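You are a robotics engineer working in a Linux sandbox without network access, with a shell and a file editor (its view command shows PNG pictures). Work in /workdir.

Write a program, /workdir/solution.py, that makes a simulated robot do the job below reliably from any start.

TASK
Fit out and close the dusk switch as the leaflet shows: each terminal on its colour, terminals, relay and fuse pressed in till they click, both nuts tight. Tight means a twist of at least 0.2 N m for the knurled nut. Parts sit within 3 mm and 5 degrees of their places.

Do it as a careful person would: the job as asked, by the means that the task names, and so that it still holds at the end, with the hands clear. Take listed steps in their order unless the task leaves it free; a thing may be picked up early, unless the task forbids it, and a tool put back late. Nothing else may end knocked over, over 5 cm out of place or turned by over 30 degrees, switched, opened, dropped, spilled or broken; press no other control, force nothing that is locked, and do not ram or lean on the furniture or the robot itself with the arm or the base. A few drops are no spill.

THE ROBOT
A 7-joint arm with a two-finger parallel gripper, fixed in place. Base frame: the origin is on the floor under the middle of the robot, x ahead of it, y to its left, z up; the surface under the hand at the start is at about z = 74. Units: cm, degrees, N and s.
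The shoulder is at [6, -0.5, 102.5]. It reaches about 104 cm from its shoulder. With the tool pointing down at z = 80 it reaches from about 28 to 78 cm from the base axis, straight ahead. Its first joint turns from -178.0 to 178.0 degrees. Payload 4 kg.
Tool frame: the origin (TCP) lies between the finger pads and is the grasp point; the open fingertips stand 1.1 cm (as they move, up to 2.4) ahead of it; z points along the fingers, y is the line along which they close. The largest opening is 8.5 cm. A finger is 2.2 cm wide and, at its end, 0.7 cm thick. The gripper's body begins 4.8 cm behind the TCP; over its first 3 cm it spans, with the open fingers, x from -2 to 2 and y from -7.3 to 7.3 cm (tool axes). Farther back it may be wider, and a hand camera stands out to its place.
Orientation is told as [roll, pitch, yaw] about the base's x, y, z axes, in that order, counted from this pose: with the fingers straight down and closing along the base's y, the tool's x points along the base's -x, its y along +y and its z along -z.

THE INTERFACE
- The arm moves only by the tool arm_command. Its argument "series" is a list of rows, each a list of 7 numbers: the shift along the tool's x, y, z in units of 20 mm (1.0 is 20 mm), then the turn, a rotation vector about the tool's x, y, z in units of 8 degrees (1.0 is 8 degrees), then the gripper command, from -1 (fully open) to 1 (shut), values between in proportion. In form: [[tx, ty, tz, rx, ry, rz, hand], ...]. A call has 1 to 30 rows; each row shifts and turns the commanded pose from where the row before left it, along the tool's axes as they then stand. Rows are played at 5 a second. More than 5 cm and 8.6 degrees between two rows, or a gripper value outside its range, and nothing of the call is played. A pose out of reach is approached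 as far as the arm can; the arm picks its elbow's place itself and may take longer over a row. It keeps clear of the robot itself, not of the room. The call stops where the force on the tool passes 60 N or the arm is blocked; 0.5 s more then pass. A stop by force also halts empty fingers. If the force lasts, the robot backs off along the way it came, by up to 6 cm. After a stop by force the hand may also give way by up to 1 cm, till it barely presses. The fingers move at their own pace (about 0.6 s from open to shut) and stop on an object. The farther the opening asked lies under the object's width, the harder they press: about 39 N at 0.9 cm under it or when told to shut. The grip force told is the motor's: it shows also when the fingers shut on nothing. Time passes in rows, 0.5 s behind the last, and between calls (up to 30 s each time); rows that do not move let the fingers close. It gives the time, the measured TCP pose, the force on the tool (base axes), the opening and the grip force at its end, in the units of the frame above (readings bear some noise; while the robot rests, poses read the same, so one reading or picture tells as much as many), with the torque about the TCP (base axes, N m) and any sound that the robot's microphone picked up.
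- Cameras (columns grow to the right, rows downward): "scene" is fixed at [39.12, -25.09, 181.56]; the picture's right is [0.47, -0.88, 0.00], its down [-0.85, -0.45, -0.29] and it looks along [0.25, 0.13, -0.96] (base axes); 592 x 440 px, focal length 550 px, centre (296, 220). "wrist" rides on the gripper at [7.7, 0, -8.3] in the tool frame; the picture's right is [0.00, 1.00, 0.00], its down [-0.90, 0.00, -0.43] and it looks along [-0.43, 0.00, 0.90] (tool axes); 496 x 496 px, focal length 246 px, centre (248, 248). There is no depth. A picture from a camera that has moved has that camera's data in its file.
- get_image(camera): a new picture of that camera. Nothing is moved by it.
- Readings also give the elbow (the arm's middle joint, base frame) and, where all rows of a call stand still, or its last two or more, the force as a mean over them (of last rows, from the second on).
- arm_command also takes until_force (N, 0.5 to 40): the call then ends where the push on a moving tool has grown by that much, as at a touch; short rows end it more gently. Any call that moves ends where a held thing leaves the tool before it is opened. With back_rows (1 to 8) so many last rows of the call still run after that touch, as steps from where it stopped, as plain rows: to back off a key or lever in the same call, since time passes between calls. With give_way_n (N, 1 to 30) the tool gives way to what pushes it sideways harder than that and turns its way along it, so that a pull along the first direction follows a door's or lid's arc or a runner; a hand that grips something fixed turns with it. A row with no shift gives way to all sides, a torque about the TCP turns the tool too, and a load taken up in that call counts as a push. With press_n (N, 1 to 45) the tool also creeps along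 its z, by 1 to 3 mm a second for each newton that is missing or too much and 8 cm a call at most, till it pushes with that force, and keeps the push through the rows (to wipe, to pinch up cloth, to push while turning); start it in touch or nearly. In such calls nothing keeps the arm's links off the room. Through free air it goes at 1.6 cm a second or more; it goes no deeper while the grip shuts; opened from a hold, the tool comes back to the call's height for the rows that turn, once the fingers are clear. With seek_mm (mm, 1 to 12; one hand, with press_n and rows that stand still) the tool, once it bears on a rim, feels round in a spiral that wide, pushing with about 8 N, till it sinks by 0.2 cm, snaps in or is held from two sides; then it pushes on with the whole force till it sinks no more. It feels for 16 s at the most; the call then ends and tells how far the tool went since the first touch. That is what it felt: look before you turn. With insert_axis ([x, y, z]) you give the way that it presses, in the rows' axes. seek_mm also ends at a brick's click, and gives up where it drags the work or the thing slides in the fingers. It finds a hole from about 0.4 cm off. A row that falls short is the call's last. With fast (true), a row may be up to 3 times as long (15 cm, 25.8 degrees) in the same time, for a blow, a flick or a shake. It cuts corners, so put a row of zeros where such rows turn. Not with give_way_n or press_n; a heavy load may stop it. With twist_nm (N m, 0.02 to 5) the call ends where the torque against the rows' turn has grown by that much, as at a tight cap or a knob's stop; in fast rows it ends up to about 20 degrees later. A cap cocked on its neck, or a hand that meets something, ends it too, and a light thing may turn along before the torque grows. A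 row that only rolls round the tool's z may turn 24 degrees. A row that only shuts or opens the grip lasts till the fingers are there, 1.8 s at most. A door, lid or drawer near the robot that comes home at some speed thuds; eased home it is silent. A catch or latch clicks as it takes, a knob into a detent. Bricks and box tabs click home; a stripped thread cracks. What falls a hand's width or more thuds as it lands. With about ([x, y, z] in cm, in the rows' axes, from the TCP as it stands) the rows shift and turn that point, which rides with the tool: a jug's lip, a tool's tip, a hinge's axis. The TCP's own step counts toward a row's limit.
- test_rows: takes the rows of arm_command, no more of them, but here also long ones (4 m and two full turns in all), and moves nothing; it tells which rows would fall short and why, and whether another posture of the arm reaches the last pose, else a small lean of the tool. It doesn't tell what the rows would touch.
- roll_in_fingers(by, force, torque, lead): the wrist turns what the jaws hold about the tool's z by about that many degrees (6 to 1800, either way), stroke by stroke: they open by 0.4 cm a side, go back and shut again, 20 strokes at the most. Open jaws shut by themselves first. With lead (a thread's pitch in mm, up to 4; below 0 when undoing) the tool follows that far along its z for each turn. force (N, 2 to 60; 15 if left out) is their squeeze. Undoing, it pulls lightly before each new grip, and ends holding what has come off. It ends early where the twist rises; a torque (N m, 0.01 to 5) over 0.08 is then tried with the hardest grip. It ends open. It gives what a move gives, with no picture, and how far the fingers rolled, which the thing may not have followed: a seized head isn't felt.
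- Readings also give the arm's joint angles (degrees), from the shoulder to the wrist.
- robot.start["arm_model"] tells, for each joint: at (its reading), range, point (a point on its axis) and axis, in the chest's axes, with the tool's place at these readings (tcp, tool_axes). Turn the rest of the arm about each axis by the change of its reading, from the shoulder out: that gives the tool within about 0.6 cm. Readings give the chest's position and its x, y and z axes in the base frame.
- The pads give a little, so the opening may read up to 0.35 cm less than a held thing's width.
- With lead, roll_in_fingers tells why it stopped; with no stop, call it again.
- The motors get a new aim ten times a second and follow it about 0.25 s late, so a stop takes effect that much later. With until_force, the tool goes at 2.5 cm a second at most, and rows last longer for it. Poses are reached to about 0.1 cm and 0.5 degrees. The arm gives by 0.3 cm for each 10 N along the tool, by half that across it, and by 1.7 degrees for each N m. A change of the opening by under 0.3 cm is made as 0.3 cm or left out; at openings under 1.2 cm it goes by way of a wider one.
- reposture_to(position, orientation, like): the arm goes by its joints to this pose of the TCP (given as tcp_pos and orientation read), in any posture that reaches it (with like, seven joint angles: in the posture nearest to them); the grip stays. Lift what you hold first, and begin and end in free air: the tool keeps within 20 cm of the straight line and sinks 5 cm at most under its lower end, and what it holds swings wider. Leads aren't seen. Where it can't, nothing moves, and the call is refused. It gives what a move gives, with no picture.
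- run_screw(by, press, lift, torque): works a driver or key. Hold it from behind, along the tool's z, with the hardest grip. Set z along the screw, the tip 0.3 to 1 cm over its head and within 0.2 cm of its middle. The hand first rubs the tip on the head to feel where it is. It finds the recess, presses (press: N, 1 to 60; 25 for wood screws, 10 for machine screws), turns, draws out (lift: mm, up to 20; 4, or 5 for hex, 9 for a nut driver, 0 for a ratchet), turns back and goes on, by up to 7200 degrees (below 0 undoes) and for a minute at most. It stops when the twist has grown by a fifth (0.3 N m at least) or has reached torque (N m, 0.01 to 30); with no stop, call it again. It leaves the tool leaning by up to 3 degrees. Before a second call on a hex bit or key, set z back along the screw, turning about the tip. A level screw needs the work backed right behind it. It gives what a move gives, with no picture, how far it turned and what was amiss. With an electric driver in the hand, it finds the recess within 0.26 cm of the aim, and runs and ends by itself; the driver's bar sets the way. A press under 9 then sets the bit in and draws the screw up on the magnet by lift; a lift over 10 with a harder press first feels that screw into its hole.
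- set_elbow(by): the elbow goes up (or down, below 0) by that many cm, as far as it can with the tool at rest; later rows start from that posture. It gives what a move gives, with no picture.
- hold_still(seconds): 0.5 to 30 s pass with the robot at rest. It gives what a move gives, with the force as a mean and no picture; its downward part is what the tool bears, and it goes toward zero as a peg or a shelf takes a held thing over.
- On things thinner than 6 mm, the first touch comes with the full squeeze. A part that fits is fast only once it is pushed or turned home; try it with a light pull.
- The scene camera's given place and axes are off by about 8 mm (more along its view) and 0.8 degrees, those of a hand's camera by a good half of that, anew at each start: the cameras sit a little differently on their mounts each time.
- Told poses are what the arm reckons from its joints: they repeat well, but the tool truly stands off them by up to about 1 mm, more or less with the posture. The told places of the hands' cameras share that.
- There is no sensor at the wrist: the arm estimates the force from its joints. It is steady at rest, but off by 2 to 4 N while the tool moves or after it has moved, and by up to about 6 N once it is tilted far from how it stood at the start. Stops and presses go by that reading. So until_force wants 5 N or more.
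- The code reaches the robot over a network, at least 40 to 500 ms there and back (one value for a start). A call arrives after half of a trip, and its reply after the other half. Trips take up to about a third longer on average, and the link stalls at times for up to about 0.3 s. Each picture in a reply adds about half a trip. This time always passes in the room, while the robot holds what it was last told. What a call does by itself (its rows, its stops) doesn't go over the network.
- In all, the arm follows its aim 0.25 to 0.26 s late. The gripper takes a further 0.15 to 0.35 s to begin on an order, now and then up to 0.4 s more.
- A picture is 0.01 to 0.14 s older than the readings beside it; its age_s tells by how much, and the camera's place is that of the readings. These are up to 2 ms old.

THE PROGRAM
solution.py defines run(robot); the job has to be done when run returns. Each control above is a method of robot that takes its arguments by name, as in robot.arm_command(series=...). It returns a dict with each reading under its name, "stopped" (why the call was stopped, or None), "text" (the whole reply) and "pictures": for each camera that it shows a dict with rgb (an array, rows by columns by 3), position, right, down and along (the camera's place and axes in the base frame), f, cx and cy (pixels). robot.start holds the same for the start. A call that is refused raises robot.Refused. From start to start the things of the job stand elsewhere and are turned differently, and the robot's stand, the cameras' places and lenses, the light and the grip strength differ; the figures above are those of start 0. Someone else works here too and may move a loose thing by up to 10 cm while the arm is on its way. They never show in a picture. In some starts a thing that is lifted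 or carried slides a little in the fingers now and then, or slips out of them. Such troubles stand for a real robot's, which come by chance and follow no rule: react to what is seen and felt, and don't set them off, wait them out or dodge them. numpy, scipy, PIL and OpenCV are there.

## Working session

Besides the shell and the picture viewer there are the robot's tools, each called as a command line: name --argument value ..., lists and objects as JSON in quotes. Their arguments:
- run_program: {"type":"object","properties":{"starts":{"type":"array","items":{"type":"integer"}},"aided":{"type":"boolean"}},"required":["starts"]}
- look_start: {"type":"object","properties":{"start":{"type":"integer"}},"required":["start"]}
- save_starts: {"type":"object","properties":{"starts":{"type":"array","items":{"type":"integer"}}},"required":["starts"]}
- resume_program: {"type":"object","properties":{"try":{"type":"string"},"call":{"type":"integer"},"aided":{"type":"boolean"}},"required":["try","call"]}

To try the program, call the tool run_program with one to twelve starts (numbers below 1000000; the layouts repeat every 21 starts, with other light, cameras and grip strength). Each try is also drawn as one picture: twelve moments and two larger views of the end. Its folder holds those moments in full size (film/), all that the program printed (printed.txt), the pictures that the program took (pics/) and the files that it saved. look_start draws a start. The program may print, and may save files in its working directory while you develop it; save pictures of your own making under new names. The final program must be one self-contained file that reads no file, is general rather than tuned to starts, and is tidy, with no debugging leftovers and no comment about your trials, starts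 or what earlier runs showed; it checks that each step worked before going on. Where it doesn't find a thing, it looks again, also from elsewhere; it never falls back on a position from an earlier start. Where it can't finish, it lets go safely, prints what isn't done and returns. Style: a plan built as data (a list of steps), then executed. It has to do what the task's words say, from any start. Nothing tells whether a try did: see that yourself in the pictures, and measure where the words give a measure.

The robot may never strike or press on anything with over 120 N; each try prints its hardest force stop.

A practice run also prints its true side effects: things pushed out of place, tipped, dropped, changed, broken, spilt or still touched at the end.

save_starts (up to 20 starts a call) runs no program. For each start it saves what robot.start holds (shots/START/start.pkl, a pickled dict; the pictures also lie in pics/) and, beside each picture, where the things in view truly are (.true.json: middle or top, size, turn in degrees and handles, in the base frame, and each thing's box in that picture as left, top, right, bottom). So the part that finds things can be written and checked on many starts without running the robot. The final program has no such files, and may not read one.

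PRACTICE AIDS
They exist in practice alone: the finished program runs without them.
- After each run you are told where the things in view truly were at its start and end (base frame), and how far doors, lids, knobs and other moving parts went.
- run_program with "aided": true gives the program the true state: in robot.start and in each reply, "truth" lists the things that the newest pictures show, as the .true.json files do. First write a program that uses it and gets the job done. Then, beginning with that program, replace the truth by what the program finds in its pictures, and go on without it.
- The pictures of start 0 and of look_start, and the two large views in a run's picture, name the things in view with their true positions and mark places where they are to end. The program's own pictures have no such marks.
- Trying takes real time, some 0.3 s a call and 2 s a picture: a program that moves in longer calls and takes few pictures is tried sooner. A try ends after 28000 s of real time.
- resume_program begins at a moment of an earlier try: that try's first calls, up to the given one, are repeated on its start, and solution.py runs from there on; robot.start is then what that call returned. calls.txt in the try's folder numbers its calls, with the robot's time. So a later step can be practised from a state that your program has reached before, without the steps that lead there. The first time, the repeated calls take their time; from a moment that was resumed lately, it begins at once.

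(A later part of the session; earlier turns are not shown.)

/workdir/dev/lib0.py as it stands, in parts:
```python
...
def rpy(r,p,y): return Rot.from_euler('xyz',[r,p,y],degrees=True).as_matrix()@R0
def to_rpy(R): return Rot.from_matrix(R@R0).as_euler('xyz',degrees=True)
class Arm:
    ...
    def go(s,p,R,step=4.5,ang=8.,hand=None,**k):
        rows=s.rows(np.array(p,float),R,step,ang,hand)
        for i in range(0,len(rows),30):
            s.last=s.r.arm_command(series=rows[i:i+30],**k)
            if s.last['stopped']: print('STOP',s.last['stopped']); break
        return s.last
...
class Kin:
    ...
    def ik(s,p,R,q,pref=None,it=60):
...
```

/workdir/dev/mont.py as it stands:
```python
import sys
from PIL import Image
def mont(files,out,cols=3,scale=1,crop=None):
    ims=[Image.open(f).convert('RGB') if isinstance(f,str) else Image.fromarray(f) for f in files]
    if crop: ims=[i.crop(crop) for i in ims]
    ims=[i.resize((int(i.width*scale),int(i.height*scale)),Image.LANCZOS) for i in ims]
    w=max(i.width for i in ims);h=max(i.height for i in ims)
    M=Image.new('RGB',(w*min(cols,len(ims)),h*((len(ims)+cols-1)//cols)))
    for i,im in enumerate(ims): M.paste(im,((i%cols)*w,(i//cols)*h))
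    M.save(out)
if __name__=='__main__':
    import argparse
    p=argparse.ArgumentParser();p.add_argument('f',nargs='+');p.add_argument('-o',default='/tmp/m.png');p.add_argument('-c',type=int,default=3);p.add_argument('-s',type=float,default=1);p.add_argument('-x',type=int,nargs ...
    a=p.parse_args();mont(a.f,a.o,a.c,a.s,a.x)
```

View /tmp/m.png

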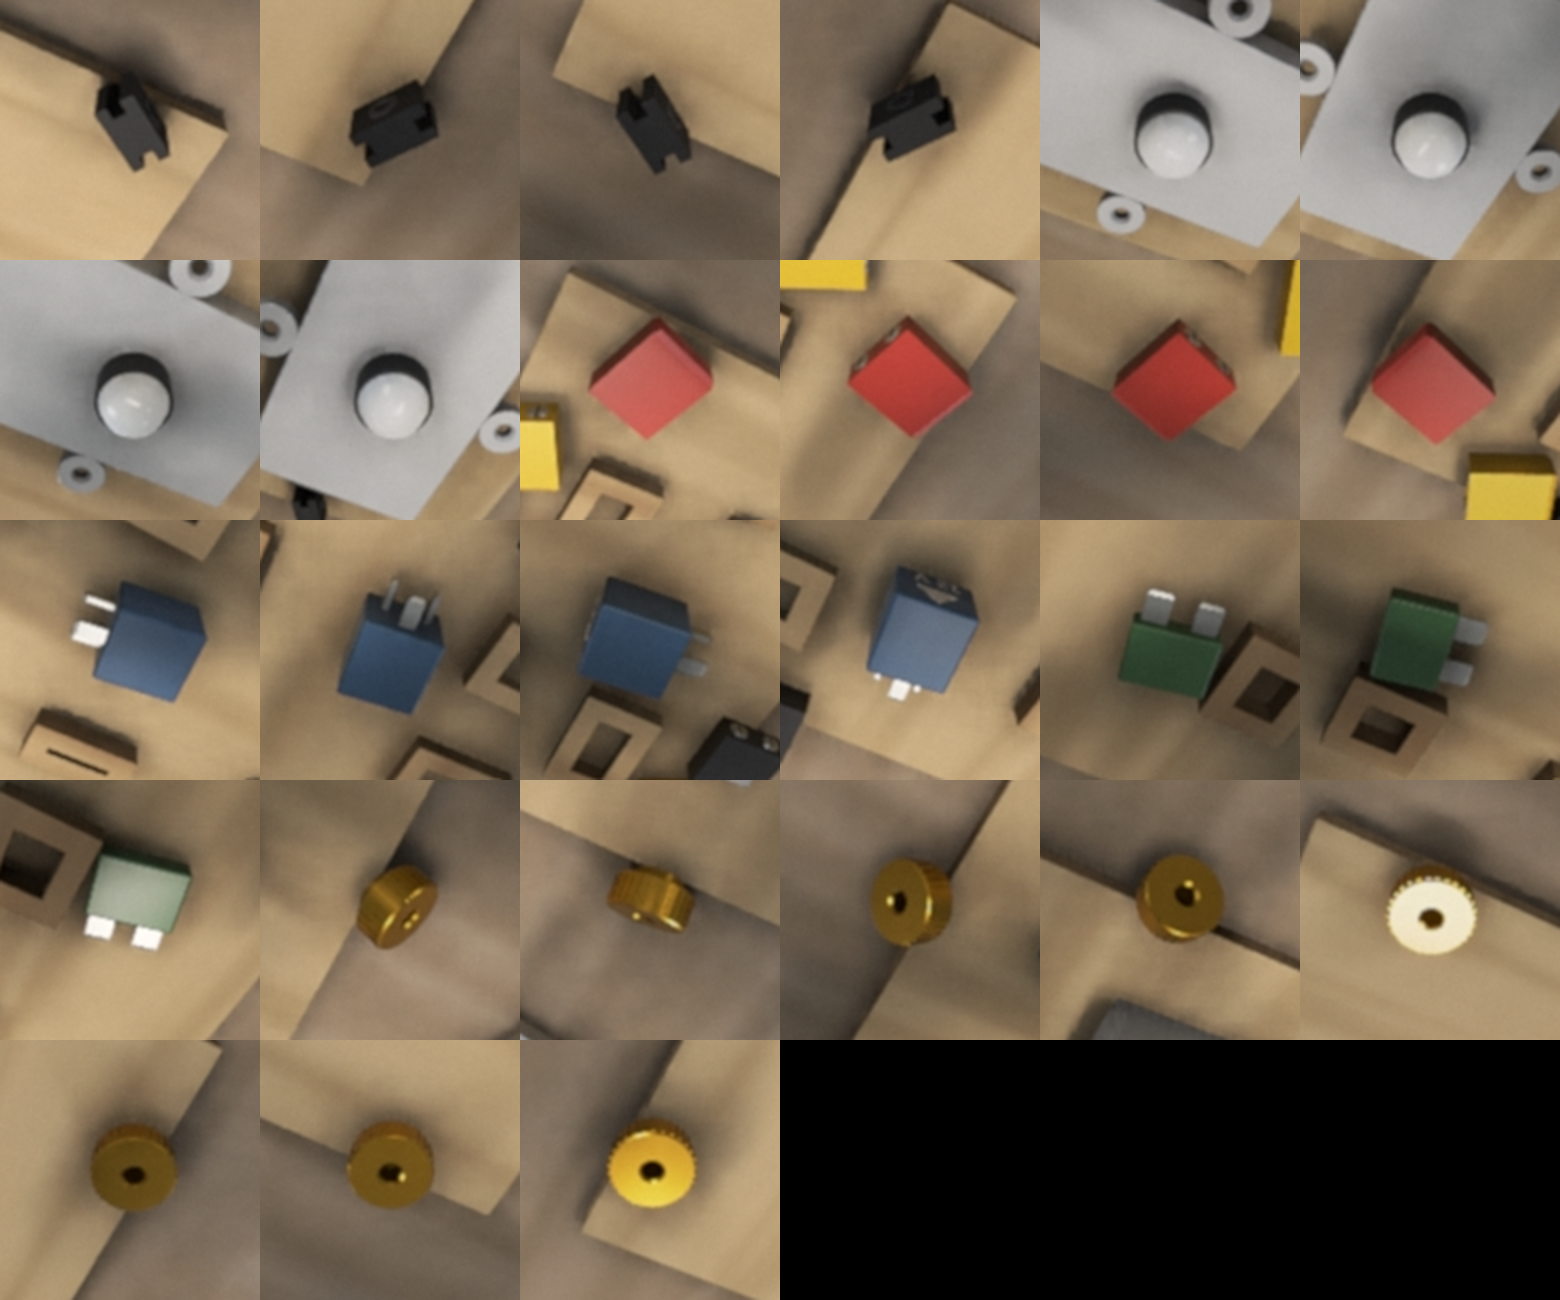

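```bash
cd /workdir; cat >> dev/lib0.py <<'EOF'
def mkview(robot,a,K,log):
    def view(c,dist,yaw,tilt,tag='',shot=True):
        R=Rot.from_euler('z',yaw,degrees=True).as_matrix()@rpy(0,tilt,0)
        along=R@np.array([-0.43,0,0.903]); p=np.array(c)-along*dist-R@np.array([7.7,0,-8.3])
        q,e=K.ik(p,R,[np.degrees(np.arctan2(p[1],p[0])),30,0,90,0,60,0])
        if e>0.01 or abs(q[6])>172: print('skip',yaw); return
        a.go(a.p+[0,0,max(0,92-a.p[2])],a.R)
        h=np.array([p[0],p[1],max(92,p[2])])
        try: a.last=robot.reposture_to(position=[float(v) for v in h],orientation=[float(v) for v in to_rpy(R)],like=[float(v) for v in q])
        except robot.Refused as ex: print('ref',ex); return
        r=a.go(p,R)
        if shot: snap(tag)
    def snap(tag):
        r=robot.get_image(camera='wrist'); 
        log.append(dict(tag=tag,pic=r['pictures']['wrist'],p=a.p,R=a.R,w=a.last['gripper_width'],q=a.last['joint angles'],truth=r.get('truth')))
    return view,snap
EOF
cat dev/lib0.py > solution.py; cat >> solution.py <<'EOF'
def run(robot):
    a=Arm(robot); K=Kin(robot.start); log=[]
    view,snap=mkview(robot,a,K,log)
    tr={t['name']:t for t in robot.start['truth']}
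    c=np.array(tr['dusk switch case']['centre']); c[2]=76
    for yaw,d,t in ((30,22,0),(100,22,10),(170,22,25),(240,22,0),(310,22,-10),(270,19.5,25),(90,19.5,25),(45,21,-15),(135,30,20)):
        view(c,d,yaw,t,'case')
    l=np.array(tr['sensor lid']['centre'])
    for yaw,d,t in ((30,22,-10),(120,22,0),(210,22,10),(300,22,-15)):
        view(l,d,yaw,t,'lid')
    view([38,0,74],22,90,0,'fingers')
    for h in (-0.5,0,0.2,0.4,0.6,0.8,1):
        a.hand=h; a.last=robot.arm_command(series=[[0,0,0,0,0,0,h]]*5); print(h,a.last['gripper_width'],a.last['finger_force'],a.last['tcp_pos'],a.last['orientation']); snap('fingers')
    for d in [0.05]*4+[-0.05]*4+[0.02]*4+[0.2,-0.2,1,-1]:
        p=a.p; a.last=robot.arm_command(series=[[d/2,0,0,0,0,0,1]]); print(d,(a.R.T@(a.p-p)).round(2),a.last['orientation'],a.last['wrist_force'])
    pickle.dump(log,open('log.pkl','wb'))
EOF
```

```text
(no output)
```

run_program --starts '[7,8]' --aided true

```text
start 7: the program ran to its end; ended at 133 s after 86 calls; force stops 0; side effects: none; picture: runs/004_start7/film.png
truly, at the start (base frame, cm): dusk switch case middle [59.8, -4.8, 78.0], turned 167.0 degrees; slide-in grommet middle [63.6, -40.8, 75.9], turned 37.0 degrees; slide-in grommet middle [44.7, -24.7, 75.9], turned 150.0 degrees; sensor lid middle [63.1, -31.0, 77.6], turned -86.0 degrees; rail terminal middle [46.6, 13.6, 75.5], turned 178.0 degrees; rail terminal middle [54.8, 10.3, 75.5], turned -90.0 degrees; rail terminal middle [51.2, 11.1, 75.5], turned -132.0 degrees; plug-in relay middle [58.1, 16.0, 76.0], turned -170.0 degrees; plug-in fuse middle [66.9, 25.6, 75.3], turned -165.0 degrees; knurled nut middle [57.9, -19.6, 75.2], turned 155.0 degrees; knurled nut middle [45.9, -38.9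, 75.6], turned -169.0 degrees; electrics board middle [58.6, 21.3, 75.0], turned -88.0 degrees; dusk switch leaflet middle [85.1, -2.6, 87.3], turned -89.0 degrees
truly, at the end (base frame, cm): dusk switch case middle [59.8, -4.8, 78.0], turned 167.0 degrees; slide-in grommet middle [63.6, -40.8, 75.9], turned 37.0 degrees; slide-in grommet middle [44.7, -24.7, 75.9], turned 150.0 degrees; sensor lid middle [63.1, -31.0, 77.6], turned -86.0 degrees; rail terminal middle [46.6, 13.6, 75.5], turned 178.0 degrees; rail terminal middle [54.8, 10.3, 75.5], turned -90.0 degrees; rail terminal middle [51.2, 11.1, 75.5], turned -132.0 degrees; plug-in relay middle [58.1, 16.0, 76.0], turned -170.0 degrees; plug-in fuse middle [66.9, 25.6, 75.3], turned -165.0 degrees; knurled nut middle [57.9, -19.6, 75.2], turned 155.0 degrees; knurled nut middle [45.9, -38.9, 75.6], turned -169.0 degrees; electrics board middle [58.6, 21.3, 75.0], turned -88.0 degrees; closing board middle [58.6, -31.3, 74.4], turned -86.0 degrees
-0.5 6.44 0.1 [37.93, -1.77, 85.54] [0.2, 0.0, 89.8]
0 4.23 0.0 [37.93, -1.77, 85.54] [0.2, 0.0, 89.8]
0.2 3.45 0.0 [37.93, -1.77, 85.54] [0.2, 0.0, 89.8]
0.4 2.53 0.1 [37.93, -1.77, 85.54] [0.2, 0.0, 89.8]
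0.6 1.73 0.0 [37.93, -1.77, 85.54] [0.2, 0.0, 89.8]
0.8 0.87 0.1 [37.93, -1.77, 85.54] [0.2, 0.0, 89.8]
1 0.0 36.9 [37.93, -1.76, 85.54] [0.2, 0.0, 89.8]
0.05 [ 0.06 -0.11 -0.02] [0.2, 0.0, 89.7] [-0.6, -0.7, -0.3]
0.05 [0.09 0.09 0.03] [0.2, 0.0, 89.8] [0.0, -0.4, -0.5]
0.05 [-0.   -0.01 -0.01] [0.2, 0.0, 89.8] [0.1, -0.4, -0.4]
0.05 [ 0.06 -0.1   0.01] [0.2, 0.0, 89.8] [-0.6, -0.5, -0.4]
-0.05 [ 0.    0.01 -0.01] [0.2, 0.0, 89.8] [-0.6, -0.7, -0.4]
-0.05 [-0.07  0.08 -0.01] [0.2, 0.0, 89.8] [-0.8, -0.4, -0.2]
-0.05 [-0.1  -0.04 -0.  ] [0.2, 0.0, 89.8] [-0.5, 0.4, 0.3]
-0.05 [0.01 0.01 0.01] [0.2, 0.0, 89.8] [-0.7, 0.3, 0.4]
0.02 [ 0.    0.   -0.01] [0.2, 0.0, 89.8] [-0.6, 0.4, 0.3]
0.02 [0. 0. 0.] [0.2, 0.0, 89.8] [-0.6, 0.4, 0.3]
0.02 [-0.   -0.    0.01] [0.2, 0.0, 89.8] [-0.6, 0.4, 0.3]
0.02 [0. 0. 0.] [0.2, 0.0, 89.8] [-0.7, 0.4, 0.4]
0.2 [0.28 0.01 0.  ] [0.2, 0.0, 89.7] [-1.3, 0.5, 0.3]
-0.2 [-0.21  0.   -0.01] [0.2, 0.0, 89.7] [-1.2, 0.8, 0.2]
1 [ 1.03  0.04 -0.01] [0.2, 0.0, 89.7] [-0.4, 1.2, 1.3]
-1 [-1.03 -0.09 -0.  ] [0.2, 0.1, 89.8] [1.7, -0.4, 1.5]

start 8: the program ran to its end; ended at 138 s after 86 calls; force stops 0; side effects: none; picture: runs/004_start8/film.png
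truly, at the start (base frame, cm): dusk switch case middle [63.2, 0.2, 78.0], turned 158.0 degrees; slide-in grommet middle [51.8, -31.2, 75.9], turned 178.0 degrees; slide-in grommet middle [68.6, -12.8, 75.4], turned 1.0 degrees; sensor lid middle [68.3, -29.7, 77.6], turned 82.0 degrees; rail terminal middle [59.2, 35.1, 75.5], turned 1.0 degrees; rail terminal middle [70.7, 35.1, 75.5], turned 76.0 degrees; rail terminal middle [75.6, 29.1, 75.3], turned -5.0 degrees; plug-in relay middle [71.0, 30.0, 76.0], turned 9.0 degrees; plug-in fuse middle [72.3, 18.7, 75.3], turned -44.0 degrees; knurled nut middle [57.9, -28.6, 75.6], turned -176.0 degrees; knurled nut middle [50.8, -26.5, 75.6], turned -146.0 degrees; electrics board middle [60.8, 29.6, 75.0], turned -95.0 degrees
truly, at the end (base frame, cm): dusk switch case middle [63.2, 0.2, 78.0], turned 158.0 degrees; slide-in grommet middle [51.8, -31.2, 75.9], turned 178.0 degrees; slide-in grommet middle [68.6, -12.8, 75.4], turned 1.0 degrees; sensor lid middle [68.3, -29.7, 77.6], turned 82.0 degrees; rail terminal middle [59.2, 35.1, 75.5], turned 1.0 degrees; rail terminal middle [70.7, 35.1, 75.5], turned 76.0 degrees; rail terminal middle [75.6, 29.1, 75.3], turned -5.0 degrees; plug-in relay middle [71.0, 30.0, 76.0], turned 9.0 degrees; plug-in fuse middle [72.3, 18.7, 75.3], turned -44.0 degrees; knurled nut middle [57.9, -28.6, 75.6], turned -176.0 degrees; knurled nut middle [50.8, -26.5, 75.6], turned -146.0 degrees; closing board middle [64.6, -25.1, 74.4], turned -89.0 degrees; electrics board middle [60.8, 29.6, 75.0], turned -95.0 degrees
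-0.5 6.4 0.0 [37.94, -1.82, 85.5] [0.0, 0.2, 89.7]
0 4.2 0.2 [37.94, -1.82, 85.5] [0.0, 0.2, 89.7]
0.2 3.44 0.0 [37.94, -1.82, 85.5] [0.0, 0.2, 89.7]
0.4 2.52 0.1 [37.94, -1.82, 85.5] [0.0, 0.2, 89.7]
0.6 1.73 0.1 [37.94, -1.82, 85.5] [0.0, 0.2, 89.7]
0.8 0.84 0.0 [37.94, -1.82, 85.5] [0.0, 0.2, 89.7]
1 0.0 37.9 [37.94, -1.82, 85.5] [0.0, 0.2, 89.7]
0.05 [0. 0. 0.] [0.0, 0.2, 89.7] [0.9, -1.5, 2.7]
0.05 [ 0.1  -0.05  0.  ] [0.0, 0.2, 89.7] [0.8, -1.1, 2.4]
0.05 [-0.01  0.01 -0.  ] [0.0, 0.2, 89.7] [0.9, -1.1, 2.3]
0.05 [ 0.09 -0.05  0.  ] [0.0, 0.2, 89.7] [0.6, -0.6, 1.7]
-0.05 [0.   0.01 0.01] [0.0, 0.2, 89.7] [0.5, -0.6, 1.7]
-0.05 [-0.08  0.05 -0.02] [0.0, 0.2, 89.7] [0.9, -0.9, 1.7]
-0.05 [0. 0. 0.] [0.0, 0.2, 89.7] [0.9, -0.9, 1.7]
-0.05 [-0.12  0.04 -0.  ] [0.0, 0.2, 89.7] [1.4, -1.4, 1.7]
0.02 [-0.   -0.01 -0.01] [0.0, 0.2, 89.7] [1.5, -1.4, 1.6]
0.02 [0.   0.01 0.01] [0.0, 0.2, 89.7] [1.5, -1.4, 1.7]
0.02 [ 0.1  -0.03  0.  ] [0.0, 0.2, 89.7] [1.5, -1.0, 1.4]
0.02 [-0.    0.    0.01] [0.0, 0.2, 89.7] [1.5, -1.0, 1.4]
0.2 [ 0.23  0.01 -0.01] [0.0, 0.2, 89.6] [1.2, -0.3, 1.1]
-0.2 [-0.19 -0.01 -0.01] [0.0, 0.2, 89.7] [1.4, -0.8, 1.4]
1 [ 0.94  0.   -0.02] [0.0, 0.2, 89.6] [0.2, 0.3, 1.2]
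-1 [-0.95 -0.01  0.02] [0.0, 0.3, 89.7] [0.0, -1.8, 0.7]
```

```bash
cd /workdir; ls runs runs/*8; head -12 runs/*start8/calls.txt
```

```text
runs:
002_start7
003_start7
004_start7
004_start8

runs/004_start8:
calls.txt
film
film.png
log.pkl
pics
printed.txt
solution.py
1 1.3 s arm_command
2 15.9 s reposture_to
3 16.8 s arm_command
4 16.8 s get_image
5 18.4 s arm_command
6 22.1 s reposture_to
7 23.6 s arm_command
8 23.7 s get_image
9 25.2 s arm_command
10 29.2 s reposture_to
11 30.9 s arm_command
12 30.9 s get_image
```

```bash
cd /workdir; cat > dev/ortho.py <<'EOF'
import numpy as np,cv2,pickle
from scipy.spatial.transform import Rotation as Rot
def cam(pic):
    T=np.eye(4);T[:3,:3]=np.array([pic['right'],pic['down'],pic['along']]).T;T[:3,3]=pic['position'];return T
def ortho(pic,T,O,z,hx,hy,s=40):
    xs=np.arange(-hx,hx,1/s);ys=np.arange(hy,-hy,-1/s);X,Y=np.meshgrid(xs,ys)
    P=np.stack([X,Y,np.full_like(X,z),np.ones_like(X)],-1)@(np.linalg.inv(T)@O).T
    u=P[...,0]/P[...,2]*pic['f']+pic['cx']-.5;v=P[...,1]/P[...,2]*pic['f']+pic['cy']-.5
    im=cv2.remap(pic['rgb'],u.astype('f4'),v.astype('f4'),cv2.INTER_CUBIC)
    for x in range(-int(hx),int(hx)+1):
        for y in range(-int(hy),int(hy)+1):
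            cv2.circle(im,(int((x+hx)*s),int((hy-y)*s)),3 if x==0 or y==0 else 1,(0,0,255) if x%5 and y%5 else (255,0,0),-1)
    return im
def P(x,y,z,yaw):
    O=np.eye(4);O[:3,:3]=Rot.from_euler('z',yaw,degrees=True).as_matrix();O[:3,3]=x,y,z;return O
EOF
python3 -c "
import sys;sys.path.insert(0,'dev')
from ortho import *;from mont import mont
L=pickle.load(open('runs/004_start7/log.pkl','rb'))
print([l['tag'] for l in L])
O=P(59.8,-4.8,74,167)
mont([ortho(L[i]['pic'],cam(L[i]['pic']),O,1.6,9.5,8) for i in (2,5,6,0)],'/tmp/m.png',2)
"
```

```text
['case', 'case', 'case', 'case', 'case', 'case', 'case', 'case', 'case', 'lid', 'lid', 'lid', 'lid', 'fingers', 'fingers', 'fingers', 'fingers', 'fingers', 'fingers', 'fingers', 'fingers']
```

View /tmp/m.png

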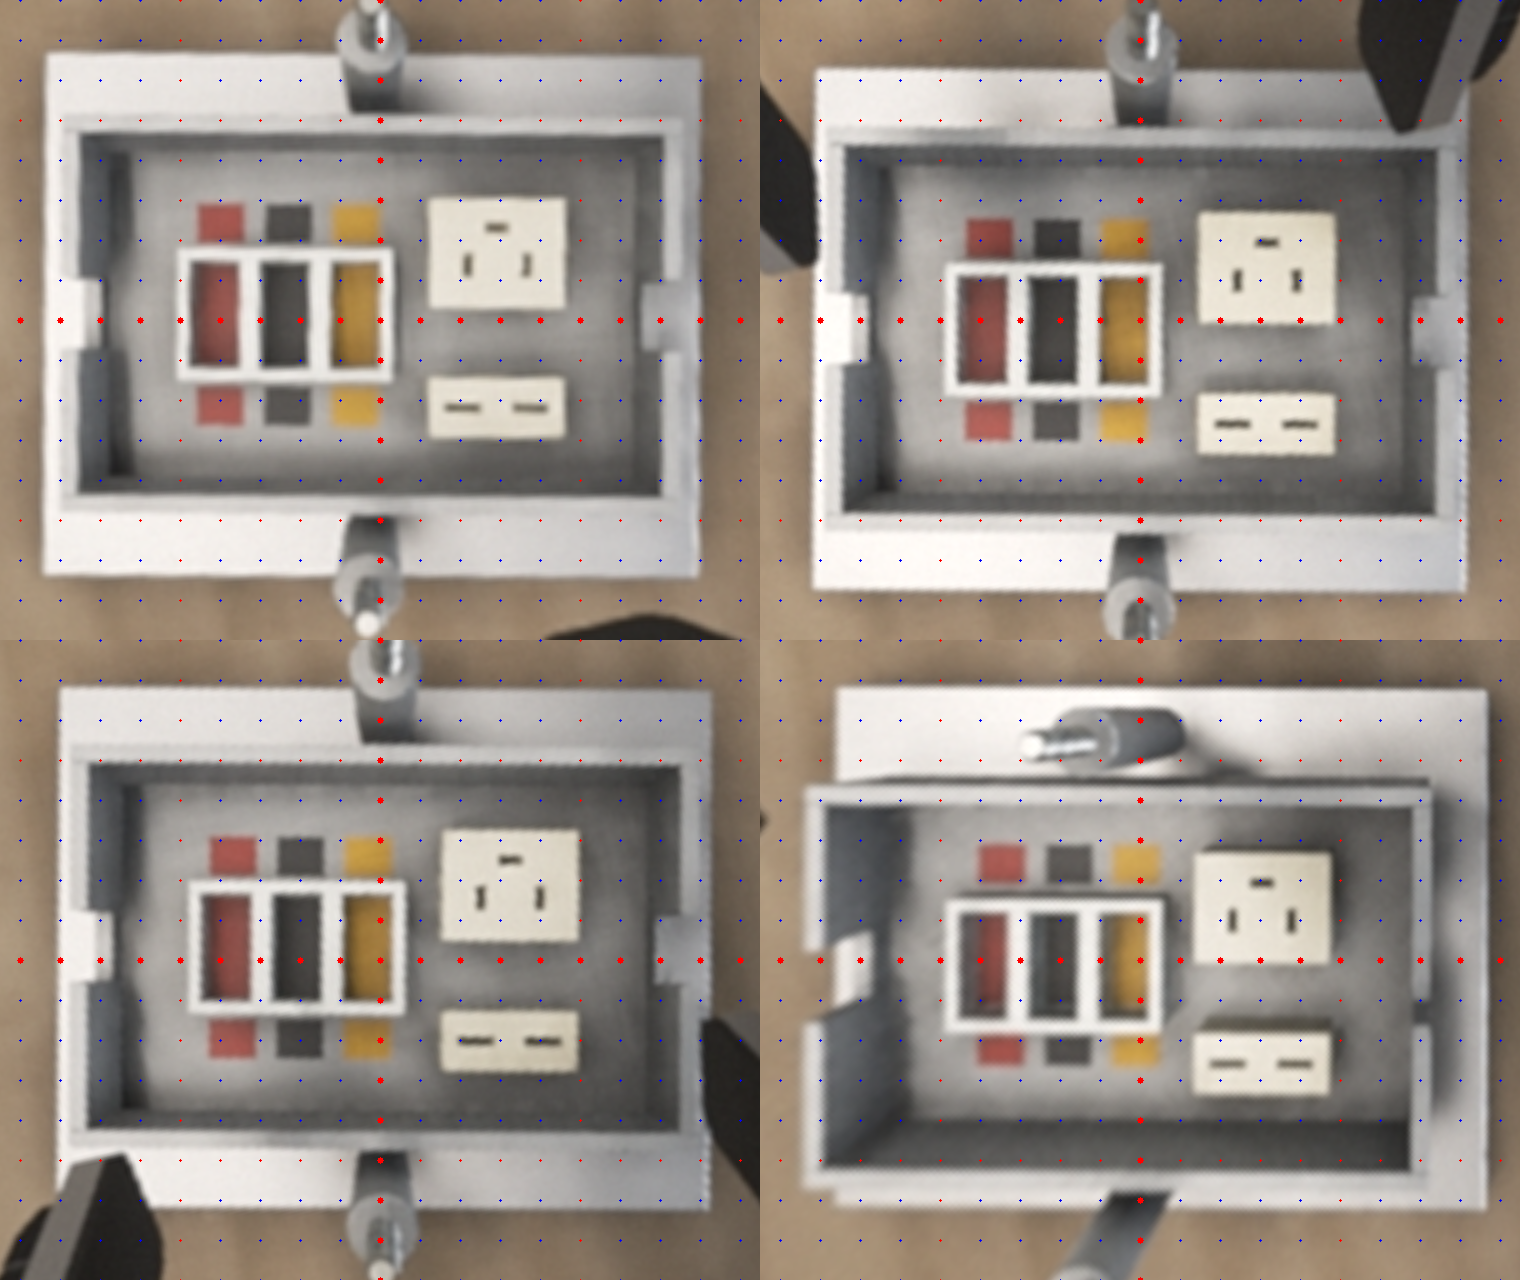

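```bash
mkdir -p /workdir/src; cd /workdir; cat > src/a_geom.py <<'EOF'
# ----------------------------------------------------------------------------- geometry
X, Y, Z = np.eye(3)
TABLE = 74.0


def unit(v):
    return np.asarray(v, float) / np.linalg.norm(v)


def pose(R=None, t=(0, 0, 0)):
    T = np.eye(4)
    if R is not None:
        T[:3, :3] = R
    T[:3, 3] = t
    return T


def shift(*t):
    return pose(None, np.ravel(t))


def turn(axis, degrees):
    return pose(Rotation.from_rotvec(np.asarray(axis) * np.radians(degrees)).as_matrix())


def flat_pose(x, y, z, yaw):
    return shift(x, y, z) @ turn(Z, yaw)


def inv(T):
    return pose(T[:3, :3].T, -T[:3, :3].T @ T[:3, 3])


def apply(T, points):
    return np.asarray(points, float) @ T[:3, :3].T + T[:3, 3]


def nudge(T, d):
    """T shifted by d[:3] and turned about its own origin by the rotation vector d[3:] (outer axes)."""
    return pose(Rotation.from_rotvec(d[3:]).as_matrix() @ T[:3, :3], T[:3, 3] + d[:3])


def gap(A, B):
    """Distance (cm) and angle (degrees) between two poses."""
    cosine = (np.trace(A[:3, :3].T @ B[:3, :3]) - 1) / 2
    return np.linalg.norm(A[:3, 3] - B[:3, 3]), np.degrees(np.arccos(np.clip(cosine, -1, 1)))


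def heading(v):
    return np.degrees(np.arctan2(v[1], v[0]))


def lean(T):
    """Degrees between a pose's z axis and the vertical."""
    return np.degrees(np.arccos(np.clip(T[2, 2], -1, 1)))


def box(x0, x1, y0, y1, z0, z1):
    lo, hi = np.sort([[x0, y0, z0], [x1, y1, z1]], axis=0)
    return np.r_[(lo + hi) / 2, (hi - lo) / 2, 0]


def block(x, y, wx, wy, z0, z1):
    return box(x - wx / 2, x + wx / 2, y - wy / 2, y + wy / 2, z0, z1)


def rod(x, y, radius, z0, z1):
    return np.r_[x, y, (z0 + z1) / 2, radius, radius, (z1 - z0) / 2, 1]


def loop(points):
    points = np.asarray(points, float)
    return np.stack([points, np.roll(points, -1, 0)], 1)


def rectangle(x, y, wx, wy, z):
    return loop([(x + i * wx / 2, y + j * wy / 2, z) for i, j in ((-1, -1), (1, -1), (1, 1), (-1, 1))])


def circle(x, y, radius, z):
    a = np.linspace(0, 2 * np.pi, 24, endpoint=False)
    return loop(np.c_[x + radius * np.cos(a), y + radius * np.sin(a), np.full(24, z)])


def outline(solid):
    """The edges of a box or the two rims of a rod."""
    x, y, z, hx, hy, hz, is_rod = solid
    if is_rod:
        return np.r_[circle(x, y, hx, z - hz), circle(x, y, hx, z + hz)]
    low, high = (rectangle(x, y, 2 * hx, 2 * hy, z + s * hz) for s in (-1, 1))
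    return np.r_[low, high, np.stack([low[:, 0], high[:, 0]], 1)]


class Shape:
    """A rigid thing: boxes and upright rods that fill it, and the edges that a camera can see on it."""

    def __init__(self, solids, edges=None, marks=(), spacing=0.15):
        self.solids = np.array(solids)
        self.spacing = spacing
        self.edges = np.concatenate([*(map(outline, self.solids) if edges is None else edges), *marks])
        along = self.edges[:, 1] - self.edges[:, 0]
        lengths = np.linalg.norm(along, axis=1)
        counts = np.maximum(1, np.round(lengths / spacing - 1)).astype(int)
        self.owner = np.repeat(np.arange(len(counts)), counts)
        self.part = np.concatenate([np.arange(1, n + 1) / (n + 1) for n in counts])
        self.points = self.edges[self.owner, 0] + self.part[:, None] * along[self.owner]
        self.tangents = (along / lengths[:, None])[self.owner]
        self.hulls = [outline(s).reshape(-1, 3) for s in self.solids]
        self.corners = np.concatenate(self.hulls)
        self.radius = np.linalg.norm(self.corners, axis=1).max()

    def hides(self, eye, points, shrink=0.02):
        """Which points lie behind the shape as seen from the eye (all in the shape's frame)."""
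        start = (eye - self.solids[:, :3])[None]
        ray = (points - eye)[:, None] + 1e-9
        half = self.solids[None, :, 3:6] - shrink
        a, b = (-half - start) / ray, (half - start) / ray
        near, far = np.minimum(a, b).max(2), np.maximum(a, b).min(2)
        qa = (ray[..., :2] ** 2).sum(2)
        qb = (ray[..., :2] * start[..., :2]).sum(2)
        root = np.sqrt(np.maximum(qb ** 2 - qa * ((start[..., :2] ** 2).sum(2) - half[..., 0] ** 2), 0))
        is_rod = self.solids[:, 6] > 0
        near = np.where(is_rod, np.maximum(near, (-qb - root) / qa), near)
        far = np.where(is_rod, np.minimum(far, (-qb + root) / qa), far)
        return ((near < far) & (near < 1) & (far > 0)).any(1)

    def distance(self, points):
        """Distance of points from the shape, negative inside."""
        d = np.abs(points[:, None] - self.solids[None, :, :3])
        is_rod = self.solids[:, 6] > 0
        d[:, is_rod, 0] = np.hypot(d[:, is_rod, 0], d[:, is_rod, 1])
        d[:, is_rod, 1] = -1e3
        d -= self.solids[None, :, 3:6]
        return (np.linalg.norm(np.maximum(d, 0), axis=2) + np.minimum(d.max(2), 0)).min(1)

    def seen_from(self, eye):
        """Points and tangents of the edges in sight, with the contours of rods."""
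        points, tangents = [self.points], [self.tangents]
        for x, y, z, r, _, hz, _ in self.solids[self.solids[:, 6] > 0]:
            away = np.hypot(eye[0] - x, eye[1] - y)
            heights = z + np.arange(self.spacing - hz, hz - self.spacing / 2, self.spacing)
            for side in (-1, 1) if away > 2 * r else ():
                a = np.arctan2(eye[1] - y, eye[0] - x) + side * np.arccos(r / away)
                points.append(np.outer(heights, Z) + [x + r * np.cos(a), y + r * np.sin(a), 0])
                tangents.append(np.tile(Z, (len(heights), 1)))
        points, tangents = np.concatenate(points), np.concatenate(tangents)
        keep = ~self.hides(eye, points)
        return points[keep], tangents[keep]
EOF
cat > src/00_head.py <<'EOF'
"""Fits out and closes the dusk switch: terminals, relay, fuse, grommets, lid and nuts, in the leaflet's order."""
import itertools
from dataclasses import dataclass, field

import cv2
import numpy as np
from scipy import ndimage
from scipy.spatial.transform import Rotation
EOF
cat > dev/dimfit.py <<'EOF'
import sys,pickle;sys.path.insert(0,'/workdir/dev')
exec(open('/workdir/src/00_head.py').read());exec(open('/workdir/src/a_geom.py').read())
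from scipy.optimize import least_squares
from mont import mont
np.set_printoptions(precision=3,suppress=True,linewidth=160)
def cam(pic):
    R=np.array([pic['right'],pic['down'],pic['along']]).T
    return pose(Rotation.from_matrix(R).as_matrix(),pic['position'])
def proj(P,f=246.5,k=0):
    u=P[:,:2]/P[:,2:]; u=u*(1+k*(u**2).sum(1))[:,None]
    return u*f+247.5
def search(img,uv,n,r):
    s=np.arange(-r-1,r+1.01,0.5); t=np.c_[-n[:,1],n[:,0]]
    acc=0
    for o in(-1,0,1):
        q=(uv[:,None]+s[None,:,None]*n[:,None]+o*t[:,None]).astype('f4')
        acc=acc+cv2.remap(img,q[...,0],q[...,1],cv2.INTER_CUBIC,borderMode=cv2.BORDER_REPLICATE)
    g=np.linalg.norm(acc[:,2:]-acc[:,:-2],axis=2)/3; s=s[1:-1]
    pk=(g[:,1:-1]>=g[:,2:])&(g[:,1:-1]>g[:,:-2])
    sc=g[:,1:-1]*pk*np.exp(-(s[1:-1]/r)**2*1.5); i=sc.argmax(1)+1; j=np.arange(len(i))
    a,b,c=g[j,i-1],g[j,i],g[j,i+1]
    return s[i]+0.25*(a-c)/np.minimum(a-2*b+c,-1e-6),b*(sc.max(1)>0)
def fingermask(pic):
    m=(cv2.GaussianBlur(pic['rgb'],(0,0),1).max(2)<50).astype('u1'); m[:280]=0
    n,l=cv2.connectedComponents(m); m=np.isin(l,[v for v in np.unique(l[-3]) if v]).astype('u1')
    return cv2.dilate(m,np.ones((31,31)))>0
def dimfit(groups,build,dims,free,radii=(8,6,4,3,2,2,1.5),mount=True,lens=False,dof=(0,1,5),verbose=True,thr=6):
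    # groups: dict(views=[pic], T=pose, D=mount correction)
    dims=dict(dims); lensp=np.zeros(4)
    for g in groups:
        g['img']=[cv2.GaussianBlur(v['rgb'].astype('f4'),(0,0),0.6) for v in g['views']]; g['m']=[fingermask(v) for v in g['views']]; g['C']=[cam(v) for v in g['views']]
    pr=lambda P,l:proj(P,246.5+l[0],l[1])+l[2:]
    for it,r in enumerate(radii):
        S=build(dims); obs=[]
        for gi,g in enumerate(groups):
            for vi,img in enumerate(g['img']):
                M=inv(g['C'][vi]@g['D'])@g['T']; eye=inv(M)[:3,3]
                idx=np.nonzero(~S.hides(eye,S.points))[0]
                uv=pr(apply(M,S.points[idx]),lensp); d=pr(apply(M,S.points[idx]+0.1*S.tangents[idx]),lensp)-uv
                L=np.linalg.norm(d,axis=1); n=np.c_[-d[:,1],d[:,0]]/L[:,None]
                ok=(uv>5).all(1)&(uv<490).all(1)&(L>0.3); ok[ok]=~g['m'][vi][uv[ok,1].astype(int),uv[ok,0].astype(int)]
                idx,uv,n=idx[ok],uv[ok],n[ok]
                off,st=search(img,uv,n,r); ok=st>thr
                obs.append((gi,vi,idx[ok],(uv+off[:,None]*n)[ok],n[ok],np.sqrt(np.minimum(st[ok],30)/30)))
        fr=free if it>0 else []
        def unpack(x):
            dd=dict(dims);dd.update({k:dims[k]+v for k,v in zip(fr,x)}); x=x[len(fr):]; out=[]
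            for gi,g in enumerate(groups):
                d=np.zeros(6); d[list(g.get('dof',dof))]=x[gi*12:gi*12+6][list(g.get('dof',dof))]
                out.append((nudge(g['T'],d*[1,1,1,.1,.1,.1]),g['D']@nudge(np.eye(4),x[gi*12+6:gi*12+12]*[1,1,1,.05,.05,.05]*mount)))
            return dd,out,lensp+x[-4:]*[10,.1,5,5]*lens
        def res(x,split=False):
            dd,out,l=unpack(x); E=build(dd).edges if fr else S.edges
            P=E[S.owner,0]+S.part[:,None]*(E[S.owner,1]-E[S.owner,0])
            rr=[((pr(apply(inv(groups[gi]['C'][vi]@out[gi][1])@out[gi][0],P[idx]),l)-q)*n).sum(1)*w for gi,vi,idx,q,n,w in obs]
            return rr if split else np.concatenate(rr+[x*0.5])
        o=least_squares(res,np.zeros(len(fr)+12*len(groups)+4),loss='cauchy',f_scale=r/4,max_nfev=6,diff_step=None)
        rr=res(o.x,True); dims,out,lensp=unpack(o.x)
        for g,(T,D) in zip(groups,out): g['T'],g['D']=T,D
    if verbose:
        print('med',np.array([np.median(np.abs(r)) for r in rr]),'lens',lensp)
        print({k:round(float(dims[k]),3) for k in free})
        for g in groups: print(g['T'][:3,3],round(heading(g['T'][:3,0]),2),round(lean(g['T']),2),'mount',g['D'][:3,3],np.degrees(Rotation.from_matrix(g['D'][:3,:3]).as_rotvec()))
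    return dims
def draw(pic,D,S,T,s=3,half=130):
    M=inv(cam(pic)@D)@T; P,_=S.seen_from(inv(M)[:3,3]); uv=proj(apply(M,P)); c=proj(apply(M,[[0,0,0.]]))[0]
    A=np.array([[s,0,(half-c[0])*s],[0,s,(half-c[1])*s]])
    im=cv2.warpAffine(pic['rgb'],A,(2*half*s,2*half*s),flags=cv2.INTER_CUBIC)
    for u in uv@A[:,:2].T+A[:,2]: cv2.circle(im,tuple(np.round(u).astype(int)),1,(255,0,255),-1)
    return im
EOF
cat > dev/fitcase.py <<'EOF'
from dimfit import *
def build(d):
    g=type('D',(),d); S=[block(0,0,g.px,g.py,0,g.pz)]; E=[rectangle(0,0,g.px,g.py,g.pz)]
    ox,oy,ix,iy=g.ox/2,g.oy/2,g.ix/2,g.iy/2
    S+=[block(0,0,g.ox,g.oy,0,g.fz)]
    for s in(-1,1):
        S+=[box(-ox,ox,s*iy,s*oy,0,g.wz),box(s*ix,s*ox,-oy,oy,0,g.nz),box(s*ix,s*ox,-oy,-g.nw/2,0,g.wz),box(s*ix,s*ox,g.nw/2,oy,0,g.wz)]
        n=g.nw/2
        E+=[loop([(-ox,s*oy,g.wz),(ox,s*oy,g.wz),(ox,s*n,g.wz),(ix,s*n,g.wz),(ix,s*iy,g.wz),(-ix,s*iy,g.wz),(-ix,s*n,g.wz),(-ox,s*n,g.wz)])]
        E+=[rectangle(s*(ox+ix)/2,0,ox-ix,g.nw,g.nz)]+[np.array([[(s*xx,t*n,g.nz),(s*xx,t*n,g.wz)]]) for xx in(ix,ox) for t in(-1,1)]
        S+=[rod(0,s*g.sy,g.pr,0,g.postz),rod(0,s*g.sy,g.sr,0,g.sz)]; E+=[circle(0,s*g.sy,g.pr,g.postz),circle(0,s*g.sy,g.sr,g.sz)]
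    S+=[block(g.rx,g.ry,g.rw,g.rh,0,g.rz),block(g.ux,g.uy,g.uw,g.uh,0,g.uz)]
    E+=[rectangle(g.rx,g.ry,g.rw,g.rh,g.rz),rectangle(g.ux,g.uy,g.uw,g.uh,g.uz),rectangle(g.bx,0,g.bw,g.bh,g.bz)]
    for s in(-1,1):
        E+=[rectangle(g.rx+s*g.r1x,g.ry+g.r1y,g.sw,g.sl,g.rz),rectangle(g.ux+s*g.u1x,g.uy,g.ul,g.sw,g.uz)]
        S+=[box(g.bx-g.bw/2,g.bx+g.bw/2,s*g.ih/2,s*g.bh/2,0,g.bz),box(g.bx+s*g.bw/2,g.bx+s*(g.pitch+g.iw/2),-g.bh/2,g.bh/2,0,g.bz),box(g.bx+s*g.iw/2,g.bx+s*(g.pitch-g.iw/2),-g.bh/2,g.bh/2,0,g.bz)]
    E+=[rectangle(g.rx,g.ry+g.r2y,g.sl,g.sw,g.rz)]
    for i in(-1,0,1): E+=[rectangle(g.bx+i*g.pitch,0,g.iw,g.ih,g.bz),rectangle(g.bx+i*g.pitch,0,g.mw,g.mh,g.fz)]
    return Shape(S,E,spacing=0.25)
dims=dict(px=17,py=13.6,pz=0.6,ox=14,oy=9.4,ix=13.2,iy=8.6,fz=0.9,wz=3.4,nz=1.7,nw=1.6,sy=5.5,pr=0.65,postz=5.8,sr=0.25,sz=8.1,rx=3.1,ry=1.55,rw=3.4,rh=2.8,rz=1.9,ux=3.1,uy=-2.3,uw=3.4,uh=1.5,uz=1.9,bx=-2.2,bw=5.3,bh=3.3,bz=1.8,r1x=.73,r1y=-.3,r2y=.63,sw=.15,sl=.55,u1x=.85,ul=.85,ih=2.7,iw=1.3,pitch=1.75,mw=1.2,mh=5.7)
if __name__=='__main__':
    G=[]
    for f,T in(('004_start7',flat_pose(59.8,-4.8,74,167)),('004_start8',flat_pose(63.2,.2,74,158))):
        L=pickle.load(open(f'/workdir/runs/{f}/log.pkl','rb')); G.append(dict(views=[l['pic'] for l in L if l['tag']=='case'],T=T,D=np.eye(4)))
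    dims=dimfit(G,build,dims,[k for k in dims if k not in('sw','px')],radii=(8,6,5,4,3,3,2,2,1.5))
    pickle.dump((dims,[(g['T'],g['D']) for g in G]),open('/workdir/dev/case.pkl','wb'))
    mont([draw(G[0]['views'][i],G[0]['D'],build(dims),G[0]['T']) for i in(0,7)],'/tmp/m.png',2)
EOF
cd dev; time python3 fitcase.py
```

```text
med [0.17  0.255 0.157 0.312 0.22  0.098 0.147 0.194 0.182 0.122 0.149 0.171 0.149 0.126 0.218 0.16  0.198 0.137] lens [0. 0. 0. 0.]
{'py': 13.539, 'pz': 0.931, 'ox': 13.186, 'oy': 9.0, 'ix': 13.186, 'iy': 8.187, 'fz': 1.626, 'wz': 3.964, 'nz': 2.365, 'nw': 1.576, 'sy': 5.596, 'pr': 0.716, 'postz': 5.903, 'sr': 0.191, 'sz': 8.051, 'rx': 2.992, 'ry': 1.499, 'rw': 3.246, 'rh': 2.632, 'rz': 2.775, 'ux': 2.994, 'uy': -2.2, 'uw': 3.237, 'uh': 1.436, 'uz': 2.775, 'bx': -2.104, 'bw': 5.231, 'bh': 3.245, 'bz': 2.489, 'r1x': 0.702, 'r1y': -0.299, 'r2y': 0.6, 'sl': 0.543, 'u1x': 0.999, 'ul': 1.241, 'ih': 2.591, 'iw': 1.189, 'pitch': 1.702, 'mw': 1.192, 'mh': 5.56}
[59.751 -4.81  74.   ] 167.18 0.0 mount [-0.079  0.255 -0.156] [-0.004 -0.066 -0.487]
[63.234  0.177 74.   ] 158.27 0.0 mount [-0.455  0.182  0.447] [-0.073 -0.223 -0.516]
real	0m15.441s
user	0m22.414s
sys	0m0.304s
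```

View /tmp/m.png

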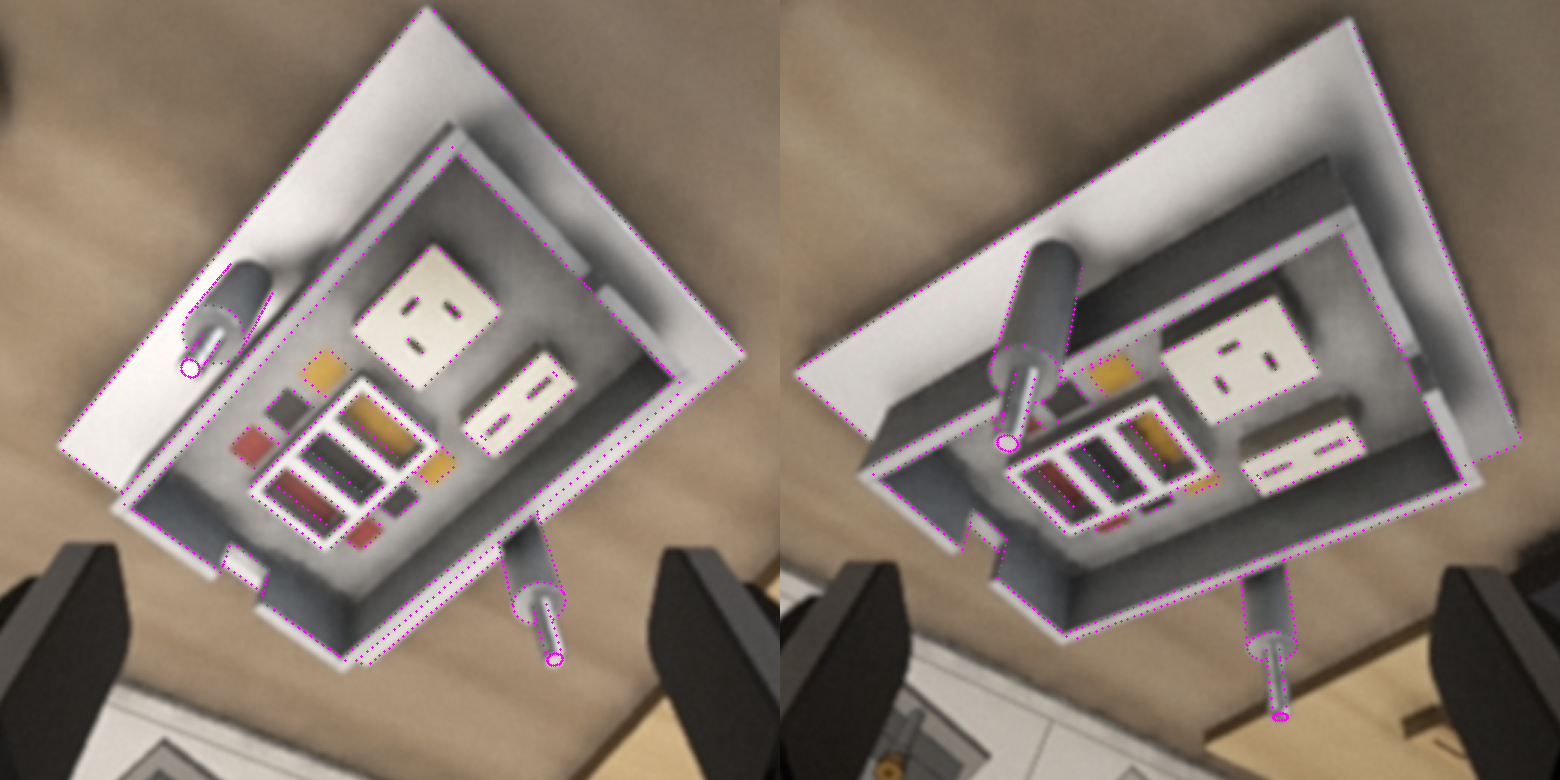

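```bash
cd /workdir/dev; cat > f2.py <<'EOF'
from fitcase import *
dims,TD=pickle.load(open('case.pkl','rb')); dims.update(ox=14,ul=.8,u1x=.8,sr=.27)
G=[]
for f,(T,D) in zip(('004_start7','004_start8'),TD):
    L=pickle.load(open(f'/workdir/runs/{f}/log.pkl','rb')); G.append(dict(views=[l['pic'] for l in L if l['tag']=='case'],T=T,D=D))
dims=dimfit(G,build,dims,[k for k in dims if k not in('sw',)],radii=(2,2,2,1.5,1.5))
pickle.dump((dims,[(g['T'],g['D']) for g in G]),open('/workdir/dev/case.pkl','wb'))
G2=[dict(g) for g in G]
dimfit(G2,build,dims,[],radii=(2,1.5,1.5),lens=True)
for g in G2: g['dof']=range(6)
dimfit(G2,build,dims,[],radii=(2,1.5,1.5))
L=pickle.load(open(f'/workdir/runs/004_start8/log.pkl','rb'))
mont([l['pic']['rgb'] for l in L if l['tag']=='lid'][:3]+[l['pic']['rgb'] for l in L if l['tag']=='fingers'][2::2],'/tmp/m.png',3)
EOF
python3 f2.py
```

```text
med [0.157 0.268 0.154 0.303 0.227 0.104 0.143 0.206 0.179 0.122 0.138 0.164 0.162 0.122 0.197 0.176 0.204 0.117] lens [0. 0. 0. 0.]
{'px': 17.095, 'py': 13.612, 'pz': 0.922, 'ox': 14.084, 'oy': 9.047, 'ix': 13.256, 'iy': 8.229, 'fz': 1.623, 'wz': 3.979, 'nz': 2.38, 'nw': 1.612, 'sy': 5.625, 'pr': 0.719, 'postz': 5.927, 'sr': 0.193, 'sz': 8.086, 'rx': 3.008, 'ry': 1.507, 'rw': 3.264, 'rh': 2.646, 'rz': 2.78, 'ux': 3.01, 'uy': -2.212, 'uw': 3.254, 'uh': 1.444, 'uz': 2.78, 'bx': -2.116, 'bw': 5.259, 'bh': 3.263, 'bz': 2.491, 'r1x': 0.706, 'r1y': -0.3, 'r2y': 0.604, 'sl': 0.545, 'u1x': 0.804, 'ul': 0.846, 'ih': 2.605, 'iw': 1.196, 'pitch': 1.711, 'mw': 1.199, 'mh': 5.59}
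[59.75 -4.81 74.  ] 167.17 0.0 mount [-0.079  0.26  -0.27 ] [ 0.007 -0.07  -0.474]
[63.233  0.177 74.   ] 158.25 0.0 mount [-0.458  0.188  0.331] [-0.058 -0.222 -0.5  ]
med [0.163 0.272 0.158 0.308 0.219 0.099 0.141 0.203 0.184 0.123 0.141 0.165 0.161 0.126 0.192 0.174 0.201 0.116] lens [-0.026 -0.001 -0.473 -0.104]
{}
[59.75 -4.81 74.  ] 167.15 0.0 mount [-0.082  0.258 -0.264] [ 0.024 -0.165 -0.458]
[63.233  0.177 74.   ] 158.21 0.0 mount [-0.459  0.186  0.336] [-0.043 -0.322 -0.459]
med [0.155 0.26  0.157 0.322 0.197 0.113 0.116 0.224 0.169 0.132 0.139 0.162 0.146 0.133 0.171 0.205 0.159 0.131] lens [0. 0. 0. 0.]
{}
[59.747 -4.809 74.022] 167.14 0.03 mount [-0.077  0.262 -0.291] [-0.004 -0.074 -0.448]
[63.235  0.176 73.981] 158.23 0.03 mount [-0.461  0.184  0.349] [-0.054 -0.217 -0.479]
```

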